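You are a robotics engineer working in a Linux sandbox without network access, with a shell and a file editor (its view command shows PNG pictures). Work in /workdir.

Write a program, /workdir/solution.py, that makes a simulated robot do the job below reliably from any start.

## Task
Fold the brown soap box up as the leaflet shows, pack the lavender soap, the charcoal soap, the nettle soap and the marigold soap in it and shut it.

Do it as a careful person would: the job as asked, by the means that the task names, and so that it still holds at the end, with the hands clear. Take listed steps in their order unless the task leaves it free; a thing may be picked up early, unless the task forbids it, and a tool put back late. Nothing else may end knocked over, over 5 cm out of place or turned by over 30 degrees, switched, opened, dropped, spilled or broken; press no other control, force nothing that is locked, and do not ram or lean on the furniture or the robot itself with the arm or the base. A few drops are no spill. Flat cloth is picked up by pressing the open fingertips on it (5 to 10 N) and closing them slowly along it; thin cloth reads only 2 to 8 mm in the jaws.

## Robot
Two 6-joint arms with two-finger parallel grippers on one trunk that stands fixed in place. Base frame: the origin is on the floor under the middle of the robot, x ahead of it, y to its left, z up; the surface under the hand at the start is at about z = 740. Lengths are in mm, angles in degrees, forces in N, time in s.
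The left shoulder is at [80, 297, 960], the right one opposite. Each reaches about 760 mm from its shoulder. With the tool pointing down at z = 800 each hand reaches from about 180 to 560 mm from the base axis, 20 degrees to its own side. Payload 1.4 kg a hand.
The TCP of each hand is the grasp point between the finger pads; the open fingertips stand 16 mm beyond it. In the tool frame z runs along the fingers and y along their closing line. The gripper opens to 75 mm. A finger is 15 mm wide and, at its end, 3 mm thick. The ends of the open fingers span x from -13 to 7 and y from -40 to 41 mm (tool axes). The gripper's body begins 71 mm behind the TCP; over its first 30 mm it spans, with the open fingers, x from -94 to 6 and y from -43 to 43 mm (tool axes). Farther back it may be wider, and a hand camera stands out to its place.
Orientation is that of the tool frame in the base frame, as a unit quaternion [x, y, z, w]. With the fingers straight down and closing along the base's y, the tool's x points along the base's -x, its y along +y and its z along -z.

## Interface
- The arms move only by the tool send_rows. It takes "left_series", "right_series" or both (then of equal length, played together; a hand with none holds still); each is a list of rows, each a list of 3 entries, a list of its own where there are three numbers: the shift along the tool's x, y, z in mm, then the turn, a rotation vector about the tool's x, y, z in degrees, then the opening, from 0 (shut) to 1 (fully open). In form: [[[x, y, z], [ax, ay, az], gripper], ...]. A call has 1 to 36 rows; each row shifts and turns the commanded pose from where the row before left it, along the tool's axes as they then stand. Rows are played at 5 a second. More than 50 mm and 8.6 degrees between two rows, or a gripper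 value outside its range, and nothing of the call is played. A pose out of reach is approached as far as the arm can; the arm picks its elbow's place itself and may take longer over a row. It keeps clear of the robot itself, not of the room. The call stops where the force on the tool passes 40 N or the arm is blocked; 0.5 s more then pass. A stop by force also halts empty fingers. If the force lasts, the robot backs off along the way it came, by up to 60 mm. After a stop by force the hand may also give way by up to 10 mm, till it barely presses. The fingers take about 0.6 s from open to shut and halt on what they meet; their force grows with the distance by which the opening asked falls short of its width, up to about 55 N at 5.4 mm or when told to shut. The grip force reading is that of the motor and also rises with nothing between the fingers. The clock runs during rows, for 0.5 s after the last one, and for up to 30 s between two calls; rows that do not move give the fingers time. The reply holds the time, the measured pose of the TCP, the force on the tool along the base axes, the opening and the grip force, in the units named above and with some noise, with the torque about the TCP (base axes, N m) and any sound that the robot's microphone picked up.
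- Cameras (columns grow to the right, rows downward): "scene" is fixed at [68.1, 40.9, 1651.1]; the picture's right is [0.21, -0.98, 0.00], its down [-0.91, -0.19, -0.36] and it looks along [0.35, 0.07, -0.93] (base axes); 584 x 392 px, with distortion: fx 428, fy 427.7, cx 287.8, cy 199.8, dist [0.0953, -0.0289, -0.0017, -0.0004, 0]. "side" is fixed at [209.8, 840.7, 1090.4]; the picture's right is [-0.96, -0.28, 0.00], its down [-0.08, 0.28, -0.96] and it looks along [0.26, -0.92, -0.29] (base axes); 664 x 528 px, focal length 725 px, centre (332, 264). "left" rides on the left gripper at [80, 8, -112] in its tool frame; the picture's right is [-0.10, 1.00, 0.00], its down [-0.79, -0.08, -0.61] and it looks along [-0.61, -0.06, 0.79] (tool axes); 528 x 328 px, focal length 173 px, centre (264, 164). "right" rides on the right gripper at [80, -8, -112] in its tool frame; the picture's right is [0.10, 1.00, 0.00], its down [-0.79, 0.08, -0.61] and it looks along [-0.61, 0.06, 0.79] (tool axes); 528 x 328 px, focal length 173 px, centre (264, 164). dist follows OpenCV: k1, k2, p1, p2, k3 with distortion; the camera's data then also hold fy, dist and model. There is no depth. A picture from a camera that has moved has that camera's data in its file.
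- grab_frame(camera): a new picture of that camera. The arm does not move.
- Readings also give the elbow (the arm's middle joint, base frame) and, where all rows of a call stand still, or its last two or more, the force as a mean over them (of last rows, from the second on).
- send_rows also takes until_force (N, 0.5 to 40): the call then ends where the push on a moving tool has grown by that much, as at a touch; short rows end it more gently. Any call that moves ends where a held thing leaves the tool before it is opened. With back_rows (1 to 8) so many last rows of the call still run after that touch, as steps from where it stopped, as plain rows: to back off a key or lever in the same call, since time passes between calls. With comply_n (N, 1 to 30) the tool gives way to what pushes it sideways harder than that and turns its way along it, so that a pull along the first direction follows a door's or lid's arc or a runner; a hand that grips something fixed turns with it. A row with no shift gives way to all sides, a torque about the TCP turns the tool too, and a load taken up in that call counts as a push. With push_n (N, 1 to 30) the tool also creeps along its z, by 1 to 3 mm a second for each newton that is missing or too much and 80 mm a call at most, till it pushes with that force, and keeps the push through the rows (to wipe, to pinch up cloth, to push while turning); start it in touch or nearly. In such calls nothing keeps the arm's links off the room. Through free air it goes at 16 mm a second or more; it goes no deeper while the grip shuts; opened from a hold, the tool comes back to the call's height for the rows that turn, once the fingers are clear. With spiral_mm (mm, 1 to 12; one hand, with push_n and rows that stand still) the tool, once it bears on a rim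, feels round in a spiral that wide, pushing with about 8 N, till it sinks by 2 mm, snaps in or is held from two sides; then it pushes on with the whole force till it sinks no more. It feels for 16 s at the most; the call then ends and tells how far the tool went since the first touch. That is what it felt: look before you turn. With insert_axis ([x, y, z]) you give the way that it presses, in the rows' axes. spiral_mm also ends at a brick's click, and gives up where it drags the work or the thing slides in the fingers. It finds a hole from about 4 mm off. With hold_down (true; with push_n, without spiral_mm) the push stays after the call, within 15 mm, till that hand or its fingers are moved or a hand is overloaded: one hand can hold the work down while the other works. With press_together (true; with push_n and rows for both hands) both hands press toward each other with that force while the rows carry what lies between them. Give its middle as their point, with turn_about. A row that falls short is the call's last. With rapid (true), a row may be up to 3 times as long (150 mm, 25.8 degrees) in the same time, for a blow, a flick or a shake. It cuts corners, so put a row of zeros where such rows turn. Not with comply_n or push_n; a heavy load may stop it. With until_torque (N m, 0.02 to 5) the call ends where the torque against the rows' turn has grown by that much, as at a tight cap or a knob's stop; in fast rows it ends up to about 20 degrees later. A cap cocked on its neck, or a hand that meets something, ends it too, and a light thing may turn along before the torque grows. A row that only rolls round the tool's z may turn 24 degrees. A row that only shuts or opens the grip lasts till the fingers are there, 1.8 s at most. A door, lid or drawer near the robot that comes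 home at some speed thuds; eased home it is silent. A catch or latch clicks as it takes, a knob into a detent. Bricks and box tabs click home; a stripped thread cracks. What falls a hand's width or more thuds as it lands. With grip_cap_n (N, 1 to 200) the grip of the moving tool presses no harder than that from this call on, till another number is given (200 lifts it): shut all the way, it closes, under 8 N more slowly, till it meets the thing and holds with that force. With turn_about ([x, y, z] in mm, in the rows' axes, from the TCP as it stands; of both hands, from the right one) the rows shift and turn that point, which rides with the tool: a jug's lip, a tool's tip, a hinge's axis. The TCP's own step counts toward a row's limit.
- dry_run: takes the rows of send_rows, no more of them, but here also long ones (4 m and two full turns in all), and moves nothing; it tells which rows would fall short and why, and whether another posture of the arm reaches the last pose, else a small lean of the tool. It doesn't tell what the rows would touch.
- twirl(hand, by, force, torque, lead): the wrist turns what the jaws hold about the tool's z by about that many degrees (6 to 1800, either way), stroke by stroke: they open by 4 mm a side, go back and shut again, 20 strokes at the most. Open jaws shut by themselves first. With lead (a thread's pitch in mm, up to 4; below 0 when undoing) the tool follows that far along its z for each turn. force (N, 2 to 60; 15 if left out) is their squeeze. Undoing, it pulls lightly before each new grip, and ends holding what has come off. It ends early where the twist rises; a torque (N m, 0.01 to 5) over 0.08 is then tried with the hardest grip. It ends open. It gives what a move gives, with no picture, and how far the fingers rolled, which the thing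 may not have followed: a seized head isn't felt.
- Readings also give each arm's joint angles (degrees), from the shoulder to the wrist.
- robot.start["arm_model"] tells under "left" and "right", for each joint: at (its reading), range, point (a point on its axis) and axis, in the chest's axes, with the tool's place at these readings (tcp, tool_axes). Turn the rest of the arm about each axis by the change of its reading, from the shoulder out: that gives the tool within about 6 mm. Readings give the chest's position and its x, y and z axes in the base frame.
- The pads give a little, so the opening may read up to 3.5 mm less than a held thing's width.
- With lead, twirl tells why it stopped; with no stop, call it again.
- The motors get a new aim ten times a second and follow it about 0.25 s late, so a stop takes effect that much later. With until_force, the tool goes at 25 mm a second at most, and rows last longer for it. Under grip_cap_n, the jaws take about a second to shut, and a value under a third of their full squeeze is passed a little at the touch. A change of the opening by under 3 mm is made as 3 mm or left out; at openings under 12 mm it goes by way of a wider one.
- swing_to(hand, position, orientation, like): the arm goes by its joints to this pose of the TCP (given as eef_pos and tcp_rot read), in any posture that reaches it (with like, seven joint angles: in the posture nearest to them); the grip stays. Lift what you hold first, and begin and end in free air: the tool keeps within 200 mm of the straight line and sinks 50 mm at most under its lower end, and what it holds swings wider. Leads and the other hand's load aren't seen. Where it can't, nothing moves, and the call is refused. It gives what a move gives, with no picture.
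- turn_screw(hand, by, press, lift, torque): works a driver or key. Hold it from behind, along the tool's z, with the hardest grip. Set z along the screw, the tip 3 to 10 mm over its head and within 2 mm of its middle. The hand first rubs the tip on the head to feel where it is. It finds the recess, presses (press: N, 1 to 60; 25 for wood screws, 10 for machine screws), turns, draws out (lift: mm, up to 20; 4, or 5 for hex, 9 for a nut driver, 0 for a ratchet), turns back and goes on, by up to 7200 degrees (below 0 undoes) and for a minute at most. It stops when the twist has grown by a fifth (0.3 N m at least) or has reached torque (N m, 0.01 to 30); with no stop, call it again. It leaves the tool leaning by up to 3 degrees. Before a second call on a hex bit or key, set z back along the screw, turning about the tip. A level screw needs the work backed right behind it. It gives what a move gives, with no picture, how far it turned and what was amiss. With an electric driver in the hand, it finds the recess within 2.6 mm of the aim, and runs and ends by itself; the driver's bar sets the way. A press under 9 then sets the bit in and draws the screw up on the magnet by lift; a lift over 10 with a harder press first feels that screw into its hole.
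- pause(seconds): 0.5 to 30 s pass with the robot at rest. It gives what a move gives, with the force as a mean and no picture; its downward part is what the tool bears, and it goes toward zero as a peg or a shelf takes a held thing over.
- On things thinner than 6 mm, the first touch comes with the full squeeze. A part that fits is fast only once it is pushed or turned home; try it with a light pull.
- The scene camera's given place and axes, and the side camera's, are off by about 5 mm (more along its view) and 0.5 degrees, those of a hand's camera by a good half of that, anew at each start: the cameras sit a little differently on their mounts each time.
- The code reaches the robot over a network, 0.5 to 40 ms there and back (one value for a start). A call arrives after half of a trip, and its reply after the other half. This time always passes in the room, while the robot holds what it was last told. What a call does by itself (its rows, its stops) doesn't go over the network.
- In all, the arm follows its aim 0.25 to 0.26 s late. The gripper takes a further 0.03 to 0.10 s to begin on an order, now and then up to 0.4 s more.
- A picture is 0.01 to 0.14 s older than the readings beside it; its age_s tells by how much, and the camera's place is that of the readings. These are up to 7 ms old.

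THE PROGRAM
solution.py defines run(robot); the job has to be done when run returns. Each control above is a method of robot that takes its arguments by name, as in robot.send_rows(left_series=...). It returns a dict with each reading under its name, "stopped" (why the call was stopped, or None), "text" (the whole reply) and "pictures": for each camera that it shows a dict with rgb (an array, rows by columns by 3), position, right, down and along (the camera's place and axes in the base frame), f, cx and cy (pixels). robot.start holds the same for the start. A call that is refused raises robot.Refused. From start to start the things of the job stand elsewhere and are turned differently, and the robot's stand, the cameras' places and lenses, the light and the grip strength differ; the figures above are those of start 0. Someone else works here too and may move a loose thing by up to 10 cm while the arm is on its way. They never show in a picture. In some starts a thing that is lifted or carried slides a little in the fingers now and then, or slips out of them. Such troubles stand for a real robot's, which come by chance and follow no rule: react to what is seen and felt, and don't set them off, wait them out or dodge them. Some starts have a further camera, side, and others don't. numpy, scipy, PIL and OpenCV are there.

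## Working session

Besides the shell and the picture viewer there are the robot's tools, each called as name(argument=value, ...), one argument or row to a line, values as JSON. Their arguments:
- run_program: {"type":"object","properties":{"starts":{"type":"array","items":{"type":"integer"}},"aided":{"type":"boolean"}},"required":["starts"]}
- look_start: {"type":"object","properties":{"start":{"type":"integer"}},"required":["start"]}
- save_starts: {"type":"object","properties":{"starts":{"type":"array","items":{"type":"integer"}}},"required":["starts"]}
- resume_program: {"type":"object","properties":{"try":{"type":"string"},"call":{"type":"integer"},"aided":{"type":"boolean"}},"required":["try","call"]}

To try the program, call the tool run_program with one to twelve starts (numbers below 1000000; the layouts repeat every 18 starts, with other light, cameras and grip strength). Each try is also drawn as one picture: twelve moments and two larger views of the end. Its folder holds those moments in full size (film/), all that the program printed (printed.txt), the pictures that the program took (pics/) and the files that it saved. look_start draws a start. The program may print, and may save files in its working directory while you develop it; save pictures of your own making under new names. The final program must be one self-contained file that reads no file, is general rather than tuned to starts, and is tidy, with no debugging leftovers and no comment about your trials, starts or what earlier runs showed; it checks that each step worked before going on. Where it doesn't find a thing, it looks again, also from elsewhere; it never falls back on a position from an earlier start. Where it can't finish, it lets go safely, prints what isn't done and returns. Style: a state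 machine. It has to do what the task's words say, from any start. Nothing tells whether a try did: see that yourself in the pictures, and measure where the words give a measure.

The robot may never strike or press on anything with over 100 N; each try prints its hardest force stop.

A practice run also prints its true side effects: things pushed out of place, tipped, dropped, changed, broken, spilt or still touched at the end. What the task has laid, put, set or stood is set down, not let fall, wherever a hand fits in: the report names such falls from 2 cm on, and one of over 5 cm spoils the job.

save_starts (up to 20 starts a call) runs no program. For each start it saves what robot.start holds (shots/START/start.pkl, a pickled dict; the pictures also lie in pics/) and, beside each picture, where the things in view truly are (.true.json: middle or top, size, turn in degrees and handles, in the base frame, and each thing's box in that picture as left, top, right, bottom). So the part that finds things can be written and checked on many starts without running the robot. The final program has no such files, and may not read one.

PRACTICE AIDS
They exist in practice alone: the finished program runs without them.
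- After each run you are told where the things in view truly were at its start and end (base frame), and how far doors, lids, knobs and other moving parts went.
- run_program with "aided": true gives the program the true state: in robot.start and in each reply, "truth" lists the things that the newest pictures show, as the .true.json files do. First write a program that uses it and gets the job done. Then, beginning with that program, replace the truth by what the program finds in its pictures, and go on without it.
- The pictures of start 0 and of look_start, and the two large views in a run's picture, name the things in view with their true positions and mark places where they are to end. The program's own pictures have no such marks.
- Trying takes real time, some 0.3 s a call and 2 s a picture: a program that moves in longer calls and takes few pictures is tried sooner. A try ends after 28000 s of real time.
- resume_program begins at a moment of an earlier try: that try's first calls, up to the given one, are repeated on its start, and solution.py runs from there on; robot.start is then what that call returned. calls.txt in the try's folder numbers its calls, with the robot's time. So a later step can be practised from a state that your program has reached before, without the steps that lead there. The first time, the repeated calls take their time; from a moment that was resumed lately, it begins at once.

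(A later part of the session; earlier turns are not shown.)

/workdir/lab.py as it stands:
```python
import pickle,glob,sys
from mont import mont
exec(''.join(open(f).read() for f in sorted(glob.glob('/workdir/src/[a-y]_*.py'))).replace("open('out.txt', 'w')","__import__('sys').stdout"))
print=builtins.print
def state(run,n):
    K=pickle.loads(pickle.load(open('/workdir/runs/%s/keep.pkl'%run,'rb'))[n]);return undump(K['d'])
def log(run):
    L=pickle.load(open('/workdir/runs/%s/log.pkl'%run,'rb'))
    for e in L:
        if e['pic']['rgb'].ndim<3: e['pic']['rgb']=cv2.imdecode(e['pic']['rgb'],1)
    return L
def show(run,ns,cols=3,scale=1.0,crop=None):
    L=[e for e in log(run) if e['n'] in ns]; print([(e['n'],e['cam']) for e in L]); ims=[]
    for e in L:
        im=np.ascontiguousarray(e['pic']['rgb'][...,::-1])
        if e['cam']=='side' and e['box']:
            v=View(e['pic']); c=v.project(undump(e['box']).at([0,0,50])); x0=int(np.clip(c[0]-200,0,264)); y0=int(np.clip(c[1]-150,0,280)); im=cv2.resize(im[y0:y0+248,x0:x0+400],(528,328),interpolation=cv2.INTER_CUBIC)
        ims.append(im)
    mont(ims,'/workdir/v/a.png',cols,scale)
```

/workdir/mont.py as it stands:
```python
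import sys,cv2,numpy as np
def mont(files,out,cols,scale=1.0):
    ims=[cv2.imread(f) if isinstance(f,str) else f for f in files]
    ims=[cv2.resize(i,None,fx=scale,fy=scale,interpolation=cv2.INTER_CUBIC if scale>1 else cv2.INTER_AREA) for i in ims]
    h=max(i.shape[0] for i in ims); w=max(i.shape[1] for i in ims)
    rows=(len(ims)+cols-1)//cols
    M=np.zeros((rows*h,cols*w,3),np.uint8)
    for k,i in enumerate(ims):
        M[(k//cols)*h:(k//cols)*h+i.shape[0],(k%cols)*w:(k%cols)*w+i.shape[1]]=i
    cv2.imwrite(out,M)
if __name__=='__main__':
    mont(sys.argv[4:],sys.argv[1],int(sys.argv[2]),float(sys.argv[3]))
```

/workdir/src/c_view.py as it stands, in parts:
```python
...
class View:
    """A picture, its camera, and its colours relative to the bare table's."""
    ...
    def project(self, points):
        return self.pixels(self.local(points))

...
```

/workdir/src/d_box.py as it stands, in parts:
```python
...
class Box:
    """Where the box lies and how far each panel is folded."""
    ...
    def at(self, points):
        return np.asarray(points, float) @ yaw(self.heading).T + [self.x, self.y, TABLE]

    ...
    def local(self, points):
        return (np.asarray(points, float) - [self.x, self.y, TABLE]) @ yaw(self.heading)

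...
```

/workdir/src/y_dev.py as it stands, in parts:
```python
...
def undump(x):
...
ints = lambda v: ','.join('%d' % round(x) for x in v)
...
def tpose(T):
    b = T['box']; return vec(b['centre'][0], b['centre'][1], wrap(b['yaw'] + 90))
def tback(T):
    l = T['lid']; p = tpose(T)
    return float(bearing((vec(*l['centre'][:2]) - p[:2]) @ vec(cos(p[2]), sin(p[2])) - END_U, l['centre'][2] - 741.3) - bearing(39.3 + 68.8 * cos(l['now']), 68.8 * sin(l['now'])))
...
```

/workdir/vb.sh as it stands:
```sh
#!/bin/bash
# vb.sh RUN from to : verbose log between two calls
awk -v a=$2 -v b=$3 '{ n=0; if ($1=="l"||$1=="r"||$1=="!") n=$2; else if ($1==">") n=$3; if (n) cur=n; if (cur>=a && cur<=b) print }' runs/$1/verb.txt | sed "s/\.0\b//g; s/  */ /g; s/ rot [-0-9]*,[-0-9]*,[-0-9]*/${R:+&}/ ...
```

```bash
cd /workdir; cut -c1-150 runs/093_start54/verb.txt; export OMP_NUM_THREADS=1; python3 - <<'EOF'
from lab import *
L=log('093_start54'); ns=[e['n'] for e in L if e['cam']=='side']; print(ns); show('093_start54',ns[2:11],3,1.2)
EOF
```

```text
resume ('092_start54', 638) 0.62
 > lower_lid 638
  l 639 140,144,129  tip 137,146,128 rot 0,0,0 F 0,1,0 w0.0 
  r 640 135,-143,129  tip 134,-145,131 rot 0,0,0 F -9,-2,-2 w0.0 [BW=40 LBE=90 LLW=63 LS=89 L=21 LF=47 RBE=92 RFE=90 RLW=62 RS=90 box=362,61,741/3/0]
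  l 641 134,106,111  tip 134,107,113 rot 0,0,0 F 1,1,1 w0.0 
  r 642 133,-106,111  tip 131,-106,114 rot 0,0,0 F -5,-2,0 w0.0 []
  l 643 134,106,111  tip 134,106,110 rot 0,0,0 F -9,1,0 w0.0 
  r 644 133,-106,111  tip 133,-105,112 rot 0,0,0 F -3,-1,0 w0.0 [LFE=90]
  l 645 123,96,116 0,-2,0 tip 123,95,113 rot 0,0,0 F 7,0,-1 w0.0 
  r 646 123,-96,116 0,2,0 tip 126,-94,113 rot 1,0,0 F 7,0,-1 w0.0 [BW=43 LLW=75 L=22 RLW=76 box=362,62,741/4/0]
  l 647 115,90,119 0,-4,0 tip 112,88,118 rot 0,1,-1 F 8,2,0 w0.0 
  r 648 115,-90,119 0,4,0 tip 115,-88,117 rot 0,0,0 F 3,-3,-1 w0.0 [BW=48 LLW=91 RLW=90]
  l 649 82,85,125 0,-6,0 tip 83,85,124 rot 0,0,0 F 1,5,-1 w0.0 
  r 650 82,-85,125 0,6,0 tip 85,-87,125 rot -1,-1,-1 F 4,-4,0 w0.0 [BW=60 LLW=96 L=24 RLW=93 box=362,62,741/3/0]
  l 651 40,85,116 0,-6,0 tip 39,85,117 rot 0,0,0 F 3,6,1 w0.0 
  r 652 40,-85,116 0,6,0 tip 40,-86,120 rot 0,0,0 F 4,-6,2 w0.0 [BW=70 LLW=100 L=39 RLW=96 box=361,62,741/3/0]
  l 653 5,85,93 -1,-6,0 tip 3,84,93 rot 0,0,0 F 7,4,-2 w0.0 
  r 654 5,-85,93 -1,6,0 tip 0,-82,91 rot 0,1,1 F 6,-4,2 w0.0 [LLW=104 L=52 RLW=106 box=362,62,741/3/0]
  l 655 -14,85,69 -1,-6,-1 tip -10,81,75 rot -1,-1,0 F 1,3,1 w0.0 
  r 656 -14,-85,69 -1,6,-1 tip -13,-78,75 rot 1,0,1 F 2,-3,2 w0.0 [LLW=105 L=49 RLW=105 box=362,63,741/3/0]
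  l 657 -17,86,55 0,-6,-1 tip -16,81,58 rot -1,-1,-1 F 0,2,3 w0.0 
  r 658 -17,-86,55 0,6,-1 tip -18,-80,59 rot 1,0,1 F 0,-2,2 w0.0 [LLW=103 L=58 RLW=101 WT=84 box=363,63,741/3/0]
  l 659 -17,116,56  tip -16,116,54 rot 0,0,0 F 1,-1,-1 w0.0 
  r 660 -17,-116,56  tip -17,-115,54 rot 0,0,0 F 3,3,-3 w0.0 [FW=89 IW=94 RLW=65]
  l 661 -15,151,130  tip -16,151,127 rot 0,1,0 F -3,-3,-4 w0.0 
  r 662 -19,-151,130  tip -22,-151,127 rot 0,0,0 F -1,1,-3 w0.0 [LLW=65]
   T 365,63,4 F=89 T=84 I=94 B=38 L=24 FL=47 LS=89 LFE=90 LBE=90 LW=65 RS=90 RFE=90 RBE=92 RW=65  
GAVE UP lowering_lid
[]
[]Traceback (most recent call last):
  File "<stdin>", line 2, in <module>
  File "/workdir/lab.py", line 19, in show
    mont(ims,'/workdir/v/a.png',cols,scale)
    ~~~~^^^^^^^^^^^^^^^^^^^^^^^^^^^^^^^^^^^
  File "/workdir/mont.py", line 5, in mont
    h=max(i.shape[0] for i in ims); w=max(i.shape[1] for i in ims)
ValueError: max() iterable argument is empty
```

View /workdir/v/a.png

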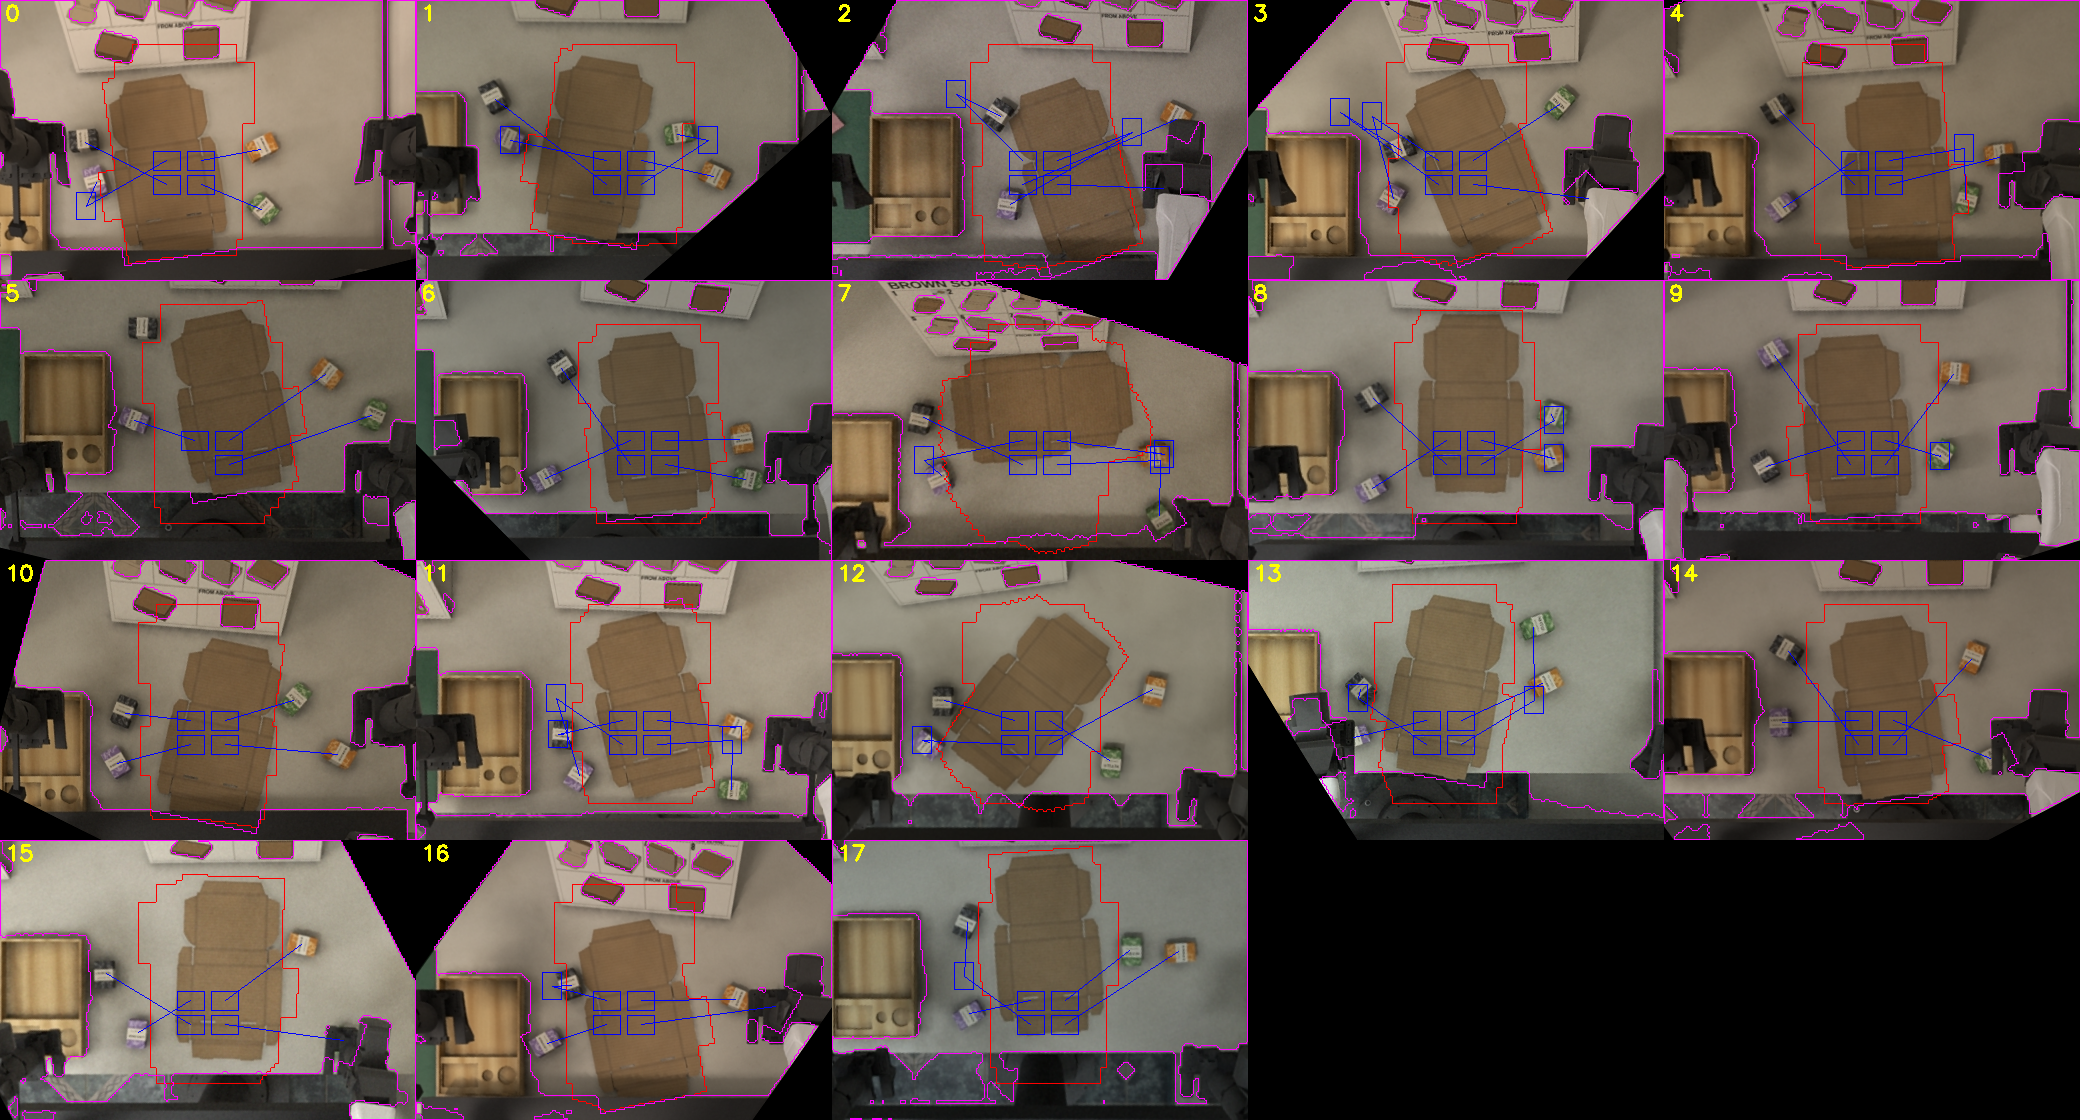

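```bash
cd /workdir; export OMP_NUM_THREADS=1; python3 - <<'EOF'
from lab import *
L=log('093_start54'); ims=[]
for e in L:
    if e['cam']!='scene': continue
    T=e['T']; b=Box(*tpose(T))
    print(e['n'],'back %.0f'%tback(T),'lid %.0f'%T['lid']['now'],'lid' in e['seen'],[ (k,ints(b.local(T[k]['centre']))) for k in ('left lid wing','right lid wing','lid','lid flap') if k in e['seen']], T['box'].get('tilt'))
    v=View(e['pic'],e['scene']); c=v.project(undump(e['box']).at([20,0,50])); x0=int(c[0]-100); y0=int(c[1]-75)
    ims.append(cv2.resize(np.ascontiguousarray(e['pic']['rgb'][y0:y0+150,x0:x0+200,::-1]),None,fx=2.6,fy=2.6,interpolation=cv2.INTER_CUBIC))
mont(ims[3:11],'v/a.png',4,1.0)
EOF
```

```text
640 back 41 lid 21 True [('left lid wing', '125,95,96'), ('right lid wing', '127,-93,96'), ('lid', '136,2,88'), ('lid flap', '164,1,163')] 0
642 back 41 lid 21 True [('left lid wing', '125,95,96'), ('right lid wing', '127,-93,96'), ('lid', '136,2,88'), ('lid flap', '164,1,163')] 0
644 back 41 lid 21 True [('left lid wing', '125,95,96'), ('right lid wing', '127,-93,96'), ('lid', '136,2,88'), ('lid flap', '164,1,163')] 0
646 back 43 lid 22 True [('left lid wing', '121,90,99'), ('right lid wing', '119,-92,99'), ('lid', '131,0,91'), ('lid flap', '155,-1,167')] 0
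648 back 48 lid 22 True [('left lid wing', '111,86,103'), ('right lid wing', '110,-88,103'), ('lid', '123,-1,96'), ('lid flap', '139,-1,174')] 0
650 back 61 lid 24 True [('left lid wing', '85,86,108'), ('right lid wing', '86,-86,108'), ('lid', '99,1,104'), ('lid flap', '96,1,184')] 0
652 back 70 lid 39 True [('left lid wing', '49,85,101'), ('right lid wing', '51,-85,101'), ('lid', '65,1,104'), ('lid flap', '28,1,175')] 0
654 back 81 lid 52 True [('left lid wing', '20,84,83'), ('right lid wing', '22,-82,83'), ('lid', '33,0,90'), ('lid flap', '-30,1,141')] 0
656 back 86 lid 49 True [('left lid wing', '15,83,80'), ('right lid wing', '17,-83,80'), ('lid', '27,1,89'), ('lid flap', '-37,0,136')] 0
658 back 87 lid 58 True [('left lid wing', '9,85,71'), ('right lid wing', '11,-84,71'), ('lid', '20,1,81'), ('lid flap', '-51,0,118')] 0
660 back 87 lid 58 False [('right lid wing', '128,-92,95')] 0
662 back 87 lid 58 False [('left lid wing', '127,94,95'), ('right lid wing', '128,-92,95')] 0
668 back 38 lid 24 True [('left lid wing', '127,94,95'), ('lid', '138,2,86'), ('lid flap', '166,1,161')] 0
```

View /workdir/v/a.png

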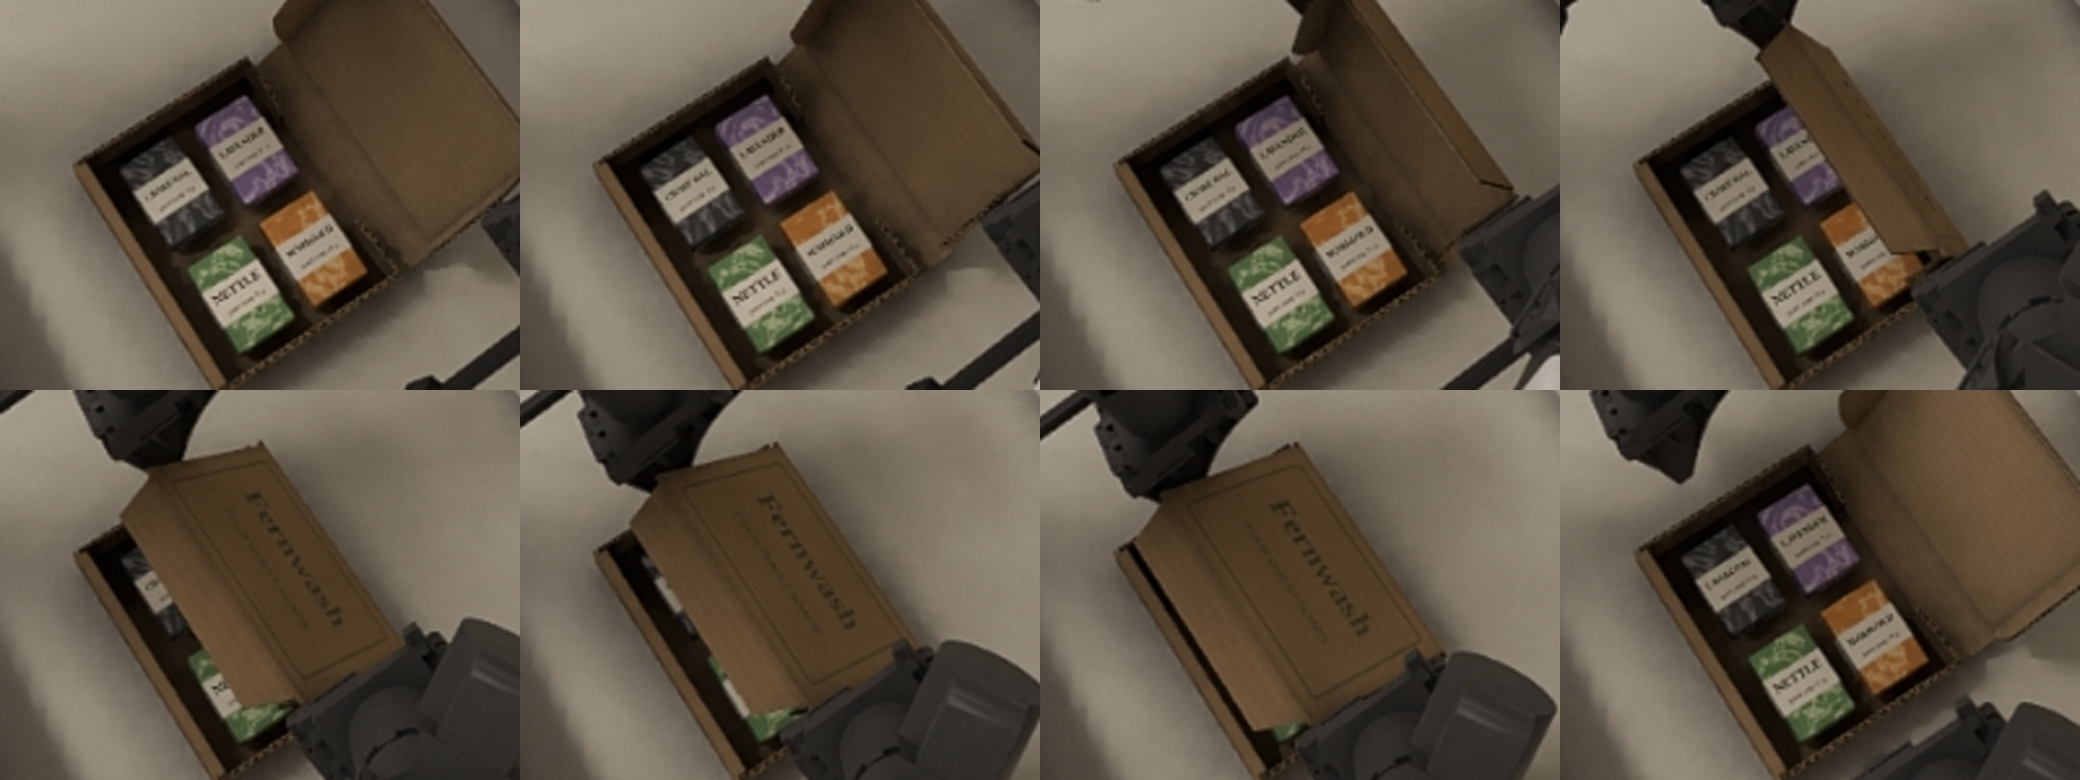

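```bash
cd /workdir; ./vb.sh 092_start63 683 735 | cut -c1-70; ./vb.sh 092_start57 744 775| cut -c1-70; ./vb.sh 092_start55 690 702| cut -c1-70; grep -h -A1 "lower_lid\|tuck_flap" runs/087_start{22,28,41}/out.txt | grep -v "^--" | paste -sd' ' | sed 's/  */ /g'
```

```text
 > tuck_flap 683
 r 684 28,-22,111 tip 29,-25,111 F -7,-4,0 w0 
 r 685 28,-22,70 tip 30,-22,72 F 0,-1,3 w0 
 l 686 -93,22,117 tip -94,23,120 F -2,1,1 w0 
 l 687 -93,22,64 tip -95,22,66 F -1,0,0 w0 
 l 688 -93,22,64 tip -95,24,62 F -2,1,2 w0 
 r 688 28,-22,70 tip 28,-22,70 F 1,0,1 w0 
 l 689 -93,22,64 tip -92,21,65 F 2,-3,-2 w0 
 l 690 -93,22,64 tip -92,21,64 F 2,-2,0 w0 
 l 691 -78,22,64 1,0,0 tip -76,21,65 F 1,-1,3 w0 
 l 692 -76,22,62 2,0,0 tip -75,22,65 F 0,1,1 w0 
 r 693 28,-22,61 -3,0,-6 tip 26,-23,66 F -4,-3,10 w0 
 l 694 -66,22,56 3,0,0 tip -70,23,53 F -3,0,0 w0 
 l 695 -56,22,52 3,0,0 tip -66,22,50 F -8,3,3 w0 
 l 696 -53,22,52 3,0,0 tip -59,24,50 F -9,1,6 w0 
 r 697 27,-22,56 -3,0,-8 tip 31,-23,65 F 4,-2,13 w0 
 l 697 -54,22,46 4,0,-2 tip -60,25,50 F -5,1,8 w0 
 r 698 26,-22,54 -4,0,-9 tip 31,-23,64 F 5,-3,14 w0 
 l 698 -54,22,39 4,0,-2 tip -60,25,49 F -12,7,17 w0 
 r 699 26,-22,51 -4,0,-10 tip 30,-24,63 F 0,-5,16 w0 
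 l 699 -54,22,35 4,0,-2 tip -59,24,49 F -11,6,19 w0 
 r 700 29,-22,64 tip 39,-21,70 F -3,-3,0 w0 
 l 701 -88,22,72 tip -90,24,70 F -1,0,-2 w0 
 l 702 -89,57,130 tip -89,57,129 F 3,-4,-2 w0 
 r 702 30,-57,130 tip 30,-56,127 F 0,0,-1 w0 
 T 376,4,-1 T=92 I=87 FL=61 
 > tuck_flap 708
 r 709 29,-22,112 tip 28,-23,112 F 5,2,1 w0 
 r 710 29,-22,71 tip 29,-21,73 F 1,-2,2 w0 
 l 711 -88,22,115 tip -90,22,117 F -1,3,1 w0 
 l 712 -88,22,62 tip -89,22,64 F 0,0,2 w0 
 l 713 -88,22,62 tip -88,22,63 F 1,-1,2 w0 
 r 713 29,-22,71 tip 28,-22,70 F 0,0,0 w0 
 l 714 -73,22,62 1,0,0 tip -72,22,62 F -3,3,2 w0 
 l 715 -76,22,60 2,0,0 tip -72,22,62 F 0,0,-1 w0 
 r 716 29,-22,62 -3,0,-6 tip 25,-22,66 F 1,0,9 w0 
 l 717 -66,22,54 2,0,0 tip -68,22,53 F -3,0,1 w0 
 l 718 -56,22,52 3,0,0 tip -60,22,48 F -2,0,2 w0 
 l 719 -53,22,52 3,0,0 tip -58,23,48 F -7,4,-1 w0 
 r 720 27,-22,56 -3,0,-8 tip 23,-22,61 F 0,-2,11 w0 
 l 720 -54,22,46 3,0,-2 tip -60,24,41 F -3,-1,0 w0 
 r 721 26,-22,54 -4,0,-9 tip 22,-23,60 F 1,0,12 w0 
 l 721 -54,22,39 3,0,-2 tip -57,23,38 F -1,-2,1 w0 
 r 722 26,-22,51 -4,0,-10 tip 22,-22,59 F 2,-2,14 w0 
 l 722 -54,22,35 3,0,-2 tip -56,23,36 F -3,1,2 w0 
 r 723 25,-22,50 -4,0,-12 tip 19,-24,52 F 3,-1,13 w0 
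 r 724 25,-22,50 -4,0,-14 tip 19,-24,51 F 5,-1,17 w0 
 r 725 26,-22,50 -4,0,-9 tip 19,-23,53 F 5,0,10 w0 
 l 726 -88,22,72 tip -90,25,71 F -3,2,-1 w0 
 r 727 25,-22,44 -3,0,-8 tip 7,-24,40 F 1,-1,9 w0 
 l 728 -89,57,130 tip -89,57,130 F 0,-3,-1 w0 
 r 728 26,-57,130 tip 25,-56,127 F -1,0,-2 w0 
 T 368,5,-1 B=88 L=95 FL=92 
END 734 t 1124.5 real 1681.75 clicks 2
 > tuck_flap 744
 l 745 32,22,118 tip 31,24,120 F -3,2,2 w0 
 l 746 32,22,78 tip 33,22,80 F 4,-1,0 w0 
 r 747 -84,-22,144 tip -83,-22,145 F 1,2,2 w0 
 r 748 -84,-22,91 tip -84,-22,92 F 0,0,2 w0 
 r 749 -84,-22,91 tip -85,-23,91 F 0,1,0 w0 
 l 749 32,22,78 tip 32,22,78 F 3,-1,2 w0 
 r 750 -69,-22,91 1,0,0 tip -67,-21,93 F -2,-3,2 w0 
 r 751 -76,-22,89 2,0,0 tip -70,-22,90 F 1,1,-2 w0 
 l 752 32,22,68 -3,0,-6 tip 28,23,72 F -3,2,8 w0 
 r 753 -66,-22,83 2,0,0 tip -71,-23,80 F -3,-2,0 w0 
 r 754 -56,-22,79 3,0,0 tip -63,-26,72 F -5,-6,-2 w0 
 r 755 -53,-22,75 3,0,0 tip -59,-27,71 F -6,-1,0 w0 
 l 756 27,22,56 -3,0,-8 tip 25,22,61 F 4,1,9 w0 
 r 756 -54,-22,46 4,0,-2 tip -57,-27,43 F -3,0,1 w0 
 l 757 26,22,54 -4,0,-9 tip 25,22,59 F 4,0,12 w0 
 r 757 -54,-22,39 4,0,-2 tip -54,-27,38 F -3,0,1 w0 
 l 758 26,22,51 -4,0,-10 tip 22,23,54 F 3,1,12 w0 
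 r 758 -54,-22,35 4,0,-2 tip -52,-27,36 F -3,1,4 w0 
 l 759 25,22,50 -4,0,-12 tip 22,23,52 F 4,0,14 w0 
 l 760 25,22,50 -4,0,-14 tip 22,23,52 F 1,2,18 w0 
 l 761 25,22,50 -4,0,-16 tip 21,23,51 F -2,3,18 w0 
 l 762 25,22,50 -4,0,-18 tip 22,23,51 F 1,1,18 w0 
 l 763 25,22,50 -4,0,-20 tip 22,23,51 F 1,1,17 w0 
 l 764 25,22,50 -4,0,-22 tip 22,23,51 F 3,1,18 w0 
 l 765 25,22,50 -4,0,-24 tip 22,23,51 F 0,2,18 w0 
 l 766 26,22,51 -4,0,-9 tip 22,22,53 F 7,0,8 w0 
 r 767 -88,-22,72 tip -88,-23,70 F 1,-1,0 w0 
 l 768 25,22,44 -3,0,-8 tip 10,23,39 F 0,0,8 w0 
 r 769 -85,-57,130 tip -85,-56,130 F 0,2,0 w0 
 l 769 22,57,130 tip 20,55,126 F -1,-1,-3 w0 
 T 352,-33,-6 B=90 L=92 FL=88 ERR LW-17
END 775 t 1134.2 real 1710.03 clicks 2
 > lift_lid 690
 r 691 -94,-22,114 tip -95,-24,115 F 1,-1,1 w0 
 r 692 -94,-22,45 tip -92,-23,44 F 0,1,2 w0 
 r 693 -94,-22,45 tip -95,-23,44 F 2,1,2 w0 
 r 694 -78,-22,66 1,0,2 tip -67,-20,73 F 0,1,-2 w0 
 r 695 -100,-22,70 tip -99,-24,70 F -6,-5,0 w0 
 r 696 -102,-57,130 tip -101,-58,129 F 3,7,0 w0 
 T 365,-0,5 B=74 L=37 LW=61 RW=64 ERR L+70 FL+19 LW+29 RW+30
END 702 t 1136.3 real 1784.05 clicks 2
 > lower_lid 688 T 359,-2,-2 B=89 L=72 LW=87 RW=88 > tuck_flap 706 T 348,-1,-2 L=93 FL=86 > lower_lid 672 T 366,2,-0 B=91 L=66 LW=87 RW=87 > tuck_flap 690 T 355,6,-0 L=94 FL=96 > lower_lid 614 T 363,-12,-1 B=91 L=67 LW=89 RW=89 > tuck_flap 633 T 354,-12,0 L=93 FL=88 
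```

```bash
cd /workdir; cat src/d_track.py
```

```text
# ---------------------------------------------------------------- following the box in pictures

def panel_map():
    """Which panel each square millimetre of the flat blank belongs to."""
    labels = np.full((500, 300), -1, np.int8)
    for index, (_, outline, _, _) in enumerate(PANELS.values()):
        cv2.fillPoly(labels, [np.int32((outline + MAP_ORIGIN - 0.5)[:, ::-1] * 16)], index, shift=4)
    return labels


def panel_rims():
    """Points on the panels' rims: their panel, place, direction and outward normal, and whether card is cut there."""
    parts = []
    for index, (_, outline, _, _) in enumerate(PANELS.values()):
        points, along, outward = rim(outline, RIM_SPACING)
        beyond = np.int32(points + 1.8 * outward)[:, :2] + MAP_ORIGIN
        cut = PANEL_MAP[beyond[:, 0], beyond[:, 1]] < 0
        parts.append((np.full(len(points), index), points + UP * CARD / 2, along, outward, cut))
    return [np.concatenate(column) for column in zip(*parts)]


MAP_ORIGIN, RIM_SPACING = np.array([190, 150]), 7.0
PANEL_MAP = panel_map()
RIM_PANEL, RIM_POINT, RIM_ALONG, RIM_OUTWARD, RIM_CUT = panel_rims()
CORNER_PANEL = np.concatenate([np.full(len(panel[1]), index) for index, panel in enumerate(PANELS.values())])
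CORNER_POINT = np.pad(np.concatenate([panel[1] for panel in PANELS.values()]), ((0, 0), (0, 1))) + UP * CARD / 2


def placed(box):
    """The panels' turns and shifts, and their corners in the base frame."""
    frames = box.frames()
    turns, shifts = (np.array([frames[name][part] for name in PANELS]) for part in (0, 1))
    return turns, shifts, np.einsum("nij,nj->ni", turns[CORNER_PANEL], CORNER_POINT) + shifts[CORNER_PANEL]


class Evidence:
    """What a view has to say on where card is and where its edges run."""

    def __init__(self, view):
        self.view = view
        dark = (view.grey < 0.45) & (view.warm < 0.25)
        dark[:view.height // 3] = False
        fingers = cv2.dilate(cv2.medianBlur(np.uint8(dark), 5), np.ones((7, 7), np.uint8)) > 0
        card = np.clip(np.minimum(view.warm - 0.27, 1.1 - view.warm) / 0.12, -1, 1)
        card = np.minimum(card, np.clip((0.22 - abs(view.green)) / 0.05, -1, 1))
        self.card = np.float32(card * ~fingers * np.clip(view.grey / 0.2 - 0.3, 0, 1))

        def slopes(image):
            return [cv2.Sobel(np.float32(image), cv2.CV_32F, *order) / 8 for order in ((1, 0), (0, 1))]

        wx, wy = slopes(cv2.GaussianBlur(np.clip(view.warm, 0, 0.6), (0, 0), 0.9))
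        gx, gy = slopes(np.log(view.grey + 0.1))
        grain = [cv2.GaussianBlur(part, (0, 0), 1.1) for part in (gx * gx - gy * gy, 2 * gx * gy)]
        self.maps = np.dstack([wx, wy, *grain]) * np.float32(~fingers)[..., None]

    def shape(self, corners):
        """The pixels that the panels with these corners cover."""
        pixels = np.int32(np.clip(self.view.project(corners), -2000, 2000) * 16)
        mask = np.zeros(self.card.shape, np.uint8)
        for polygon in np.split(pixels, np.flatnonzero(np.diff(CORNER_PANEL)) + 1):
            cv2.fillPoly(mask, [polygon], 1, shift=4)
        return mask

    def cover(self, corners):
        """How much more card than other things lies under the panels."""
        mask = self.shape(corners)
        return cv2.mean(self.card, mask)[0] * cv2.countNonZero(mask)

    def share(self, box):
        """The part of the box's shape that shows card."""
        return cv2.mean(np.uint8(self.card > 0.2), self.shape(placed(box)[2]))[0]

    def search(self, box):
        """For each of several headings, the place on the whole table that suits the box's shape best."""
        xs, ys = np.arange(-120, 1000, 6.0), np.arange(-720, 720, 6.0)
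        card = self.view.plan(self.card, xs, ys, TABLE + 15)
        corners = box.local(placed(box)[2])
        for heading in box.heading + np.arange(-90, 91, 15):
            outline = cv2.convexHull(np.int32((corners @ yaw(heading).T)[:, 1::-1] / 6 + 50))
            shape = cv2.fillPoly(np.zeros((101, 101), np.float32), [outline], 1)
            score = cv2.matchTemplate(card, 2 * shape - cv2.dilate(shape, np.ones((7, 7))), cv2.TM_CCORR)
            i, j = np.unravel_index(score.argmax(), score.shape)
            yield xs[i + 50], ys[j + 50], heading

    def edges(self, turns, shifts, points, along, outward, across):
        """The length of the panels' visible rims that lies on edges of the picture."""
        view = self.view
        eye = np.einsum("pji,pj->pi", turns, view.position - shifts)[:, None]
        rays = (points + outward - view.position) @ turns
        share = (CARD / 2 - eye[..., 2]) / (rays[..., 2] + 1e-9)
        cells = np.int32(np.clip(eye[..., :2] + share[..., None] * rays[..., :2] + MAP_ORIGIN, 0, (499, 299)))
        hit = PANEL_MAP[cells[..., 0], cells[..., 1]] == np.arange(len(turns))[:, None]
        seen = ~(hit & (share > 0) & (share < 1 - 3.5 / np.linalg.norm(points - view.position, axis=1))).any(0)
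        middle, ahead, beyond, face = view.project(points[seen] + np.array([0 * along, along, outward, across])[:, seen])
        length = np.linalg.norm(ahead - middle, axis=1) + 1e-9
        normal = (ahead - middle)[:, ::-1] * [-1, 1] / length[:, None]
        normal *= np.sign(((beyond - middle) * normal).sum(1))[:, None]
        brink = middle + normal * abs(((face - middle) * normal).sum(1))[:, None] * CARD / 2

        def at(image, pixels):
            return cv2.remap(image, np.float32(pixels[None]), None, cv2.INTER_LINEAR)[0]

        (x, y), grain = normal.T, at(self.maps, middle)[:, 2:]
        outline = np.clip(-(at(self.maps, brink)[:, :2] * normal).sum(1) / 0.13, 0, 1.3)
        line = np.sqrt(np.clip(grain[:, 0] * (x * x - y * y) + grain[:, 1] * 2 * x * y, 0, None))
        line = np.tanh(line / 0.08) * np.clip(at(self.card, middle - 3 * normal) + 0.5, 0, 1)
        strength = np.maximum(outline, 0.7 * line) - np.where(RIM_CUT[seen], 0.2, 0.12)
        return (strength * np.minimum(length, 1.2) * view.shows(middle)).sum() * RIM_SPACING


def likeness(box, evidence):
    """How well a box fits the pictures."""
    turns, shifts, corners = placed(box)
    turn = turns[RIM_PANEL]
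    points, along, outward = (np.einsum("nij,nj->ni", turn, x) for x in (RIM_POINT, RIM_ALONG, RIM_OUTWARD))
    points += shifts[RIM_PANEL]
    return sum(0.15 * part.cover(corners) + part.edges(turns, shifts, points, along, outward, turn[..., 2])
               for part in evidence)


def flap_in_wall(box):
    """Whether the tuck flap would have to pass through the finished front wall."""
    turn, shift = box.frames()["flap"]
    u, _, z = box.local([turn @ vec(FLAP_U + d, 0, CARD / 2) + shift for d in range(0, 33, 4)]).T
    return ((abs(u + 71) < 3) & (z < 36)).any()


def track(box, views, unsure):
    """Fits the box's place and folds to the views; unsure gives the ranges of the folds that may have changed much."""
    names = ["x", "y", "heading"] + [name for name in PANELS if name not in box.fixed]
    expected = np.r_[box.pose, [box.folds[name] for name in names[3:]]]
    doubt = np.array([40, 40, 15] + [25 if name in unsure else 5 for name in names[3:]])
    evidence, scores = [Evidence(view) for view in views], {}

    def put(state):
        box.x, box.y, box.heading = state[:3]
        box.folds.update(zip(names[3:], state[3:]))

    def score(state):
        key = state.round(2).tobytes()
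        if key not in scores:
            put(state)
            scores[key] = likeness(box, evidence) - 6 * np.log1p(((state - expected) / doubt) ** 2).sum()
            scores[key] -= 300 * ("front" in box.fixed and flap_in_wall(box))
        return scores[key] if 150 < state[0] < 700 and abs(state[1]) < 400 else -np.inf

    def unit(**amounts):
        return np.array([amounts.get(name, 0.0) for name in names])

    def climb(state, moves, steps):
        for step in steps:
            for move in moves:
                for sign in (1, -1):
                    while score(state + sign * step * move) > score(state):
                        state = state + sign * step * move
        return state

    def sweep(state, step, *group):
        places = [names.index(name) for name in group if name in unsure]
        ranges = [np.arange(*unsure[names[i]], step / (2 if names[i] in ("back", "lid") else 1)) for i in places]
        grid = np.array(np.meshgrid(*ranges)).reshape(len(places), -1).T
        trials = np.tile(state, (len(grid) + 1, 1))
        trials[1:, places] = grid
        return max(trials, key=score)

    def refold(state, pairs):
        for pair in pairs:
            if set(pair) <= set(unsure):
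                state = climb(sweep(state, 9, *pair), [unit(**{name: 1}) for name in pair], (3,))
        for name in names:
            if name in unsure:
                state = sweep(state, 4, name)
        return state

    slides = [unit(x=1), unit(y=1), unit(heading=0.4), unit(y=1, heading=-0.4), unit(y=1, heading=0.4)]
    bends = [unit(**{name: 2}) for name in names[3:]] + [unit(**{a: 2, b: -2}) for a, b in CHAINS] + [
        unit(**{a: 2, b: -3}) for a, b in CHAINS]
    state = max(climb(refold(expected, ()), slides, (4, 2)), climb(expected, slides, (32, 16, 8, 4, 2)), key=score)
    put(state)
    if np.linalg.norm(state[:3] - expected[:3]) > 25 or evidence[-1].share(box) < 0.45:
        starts = [np.r_[pose, expected[3:]] for pose in evidence[-1].search(box)]
        state = max([state] + [climb(start, slides, (16, 8, 4, 2)) for start in starts], key=score)
    state = climb(refold(np.r_[state[:3], expected[3:]], CHAINS), slides, (4, 2))
    state = refold(state, CHAINS)
    for step in (2, 1, 0.5):
        state = climb(climb(state, slides, (2 * step, step)), bends, (max(step, 1),))
    put(state)
    if evidence[-1].share(box) < 0.3:
        put(expected)
        raise Trouble("the box is not to be seen")


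CHAINS = [("front", "top"), ("top", "inner"), ("back", "lid"), ("lid", "flap")]
```

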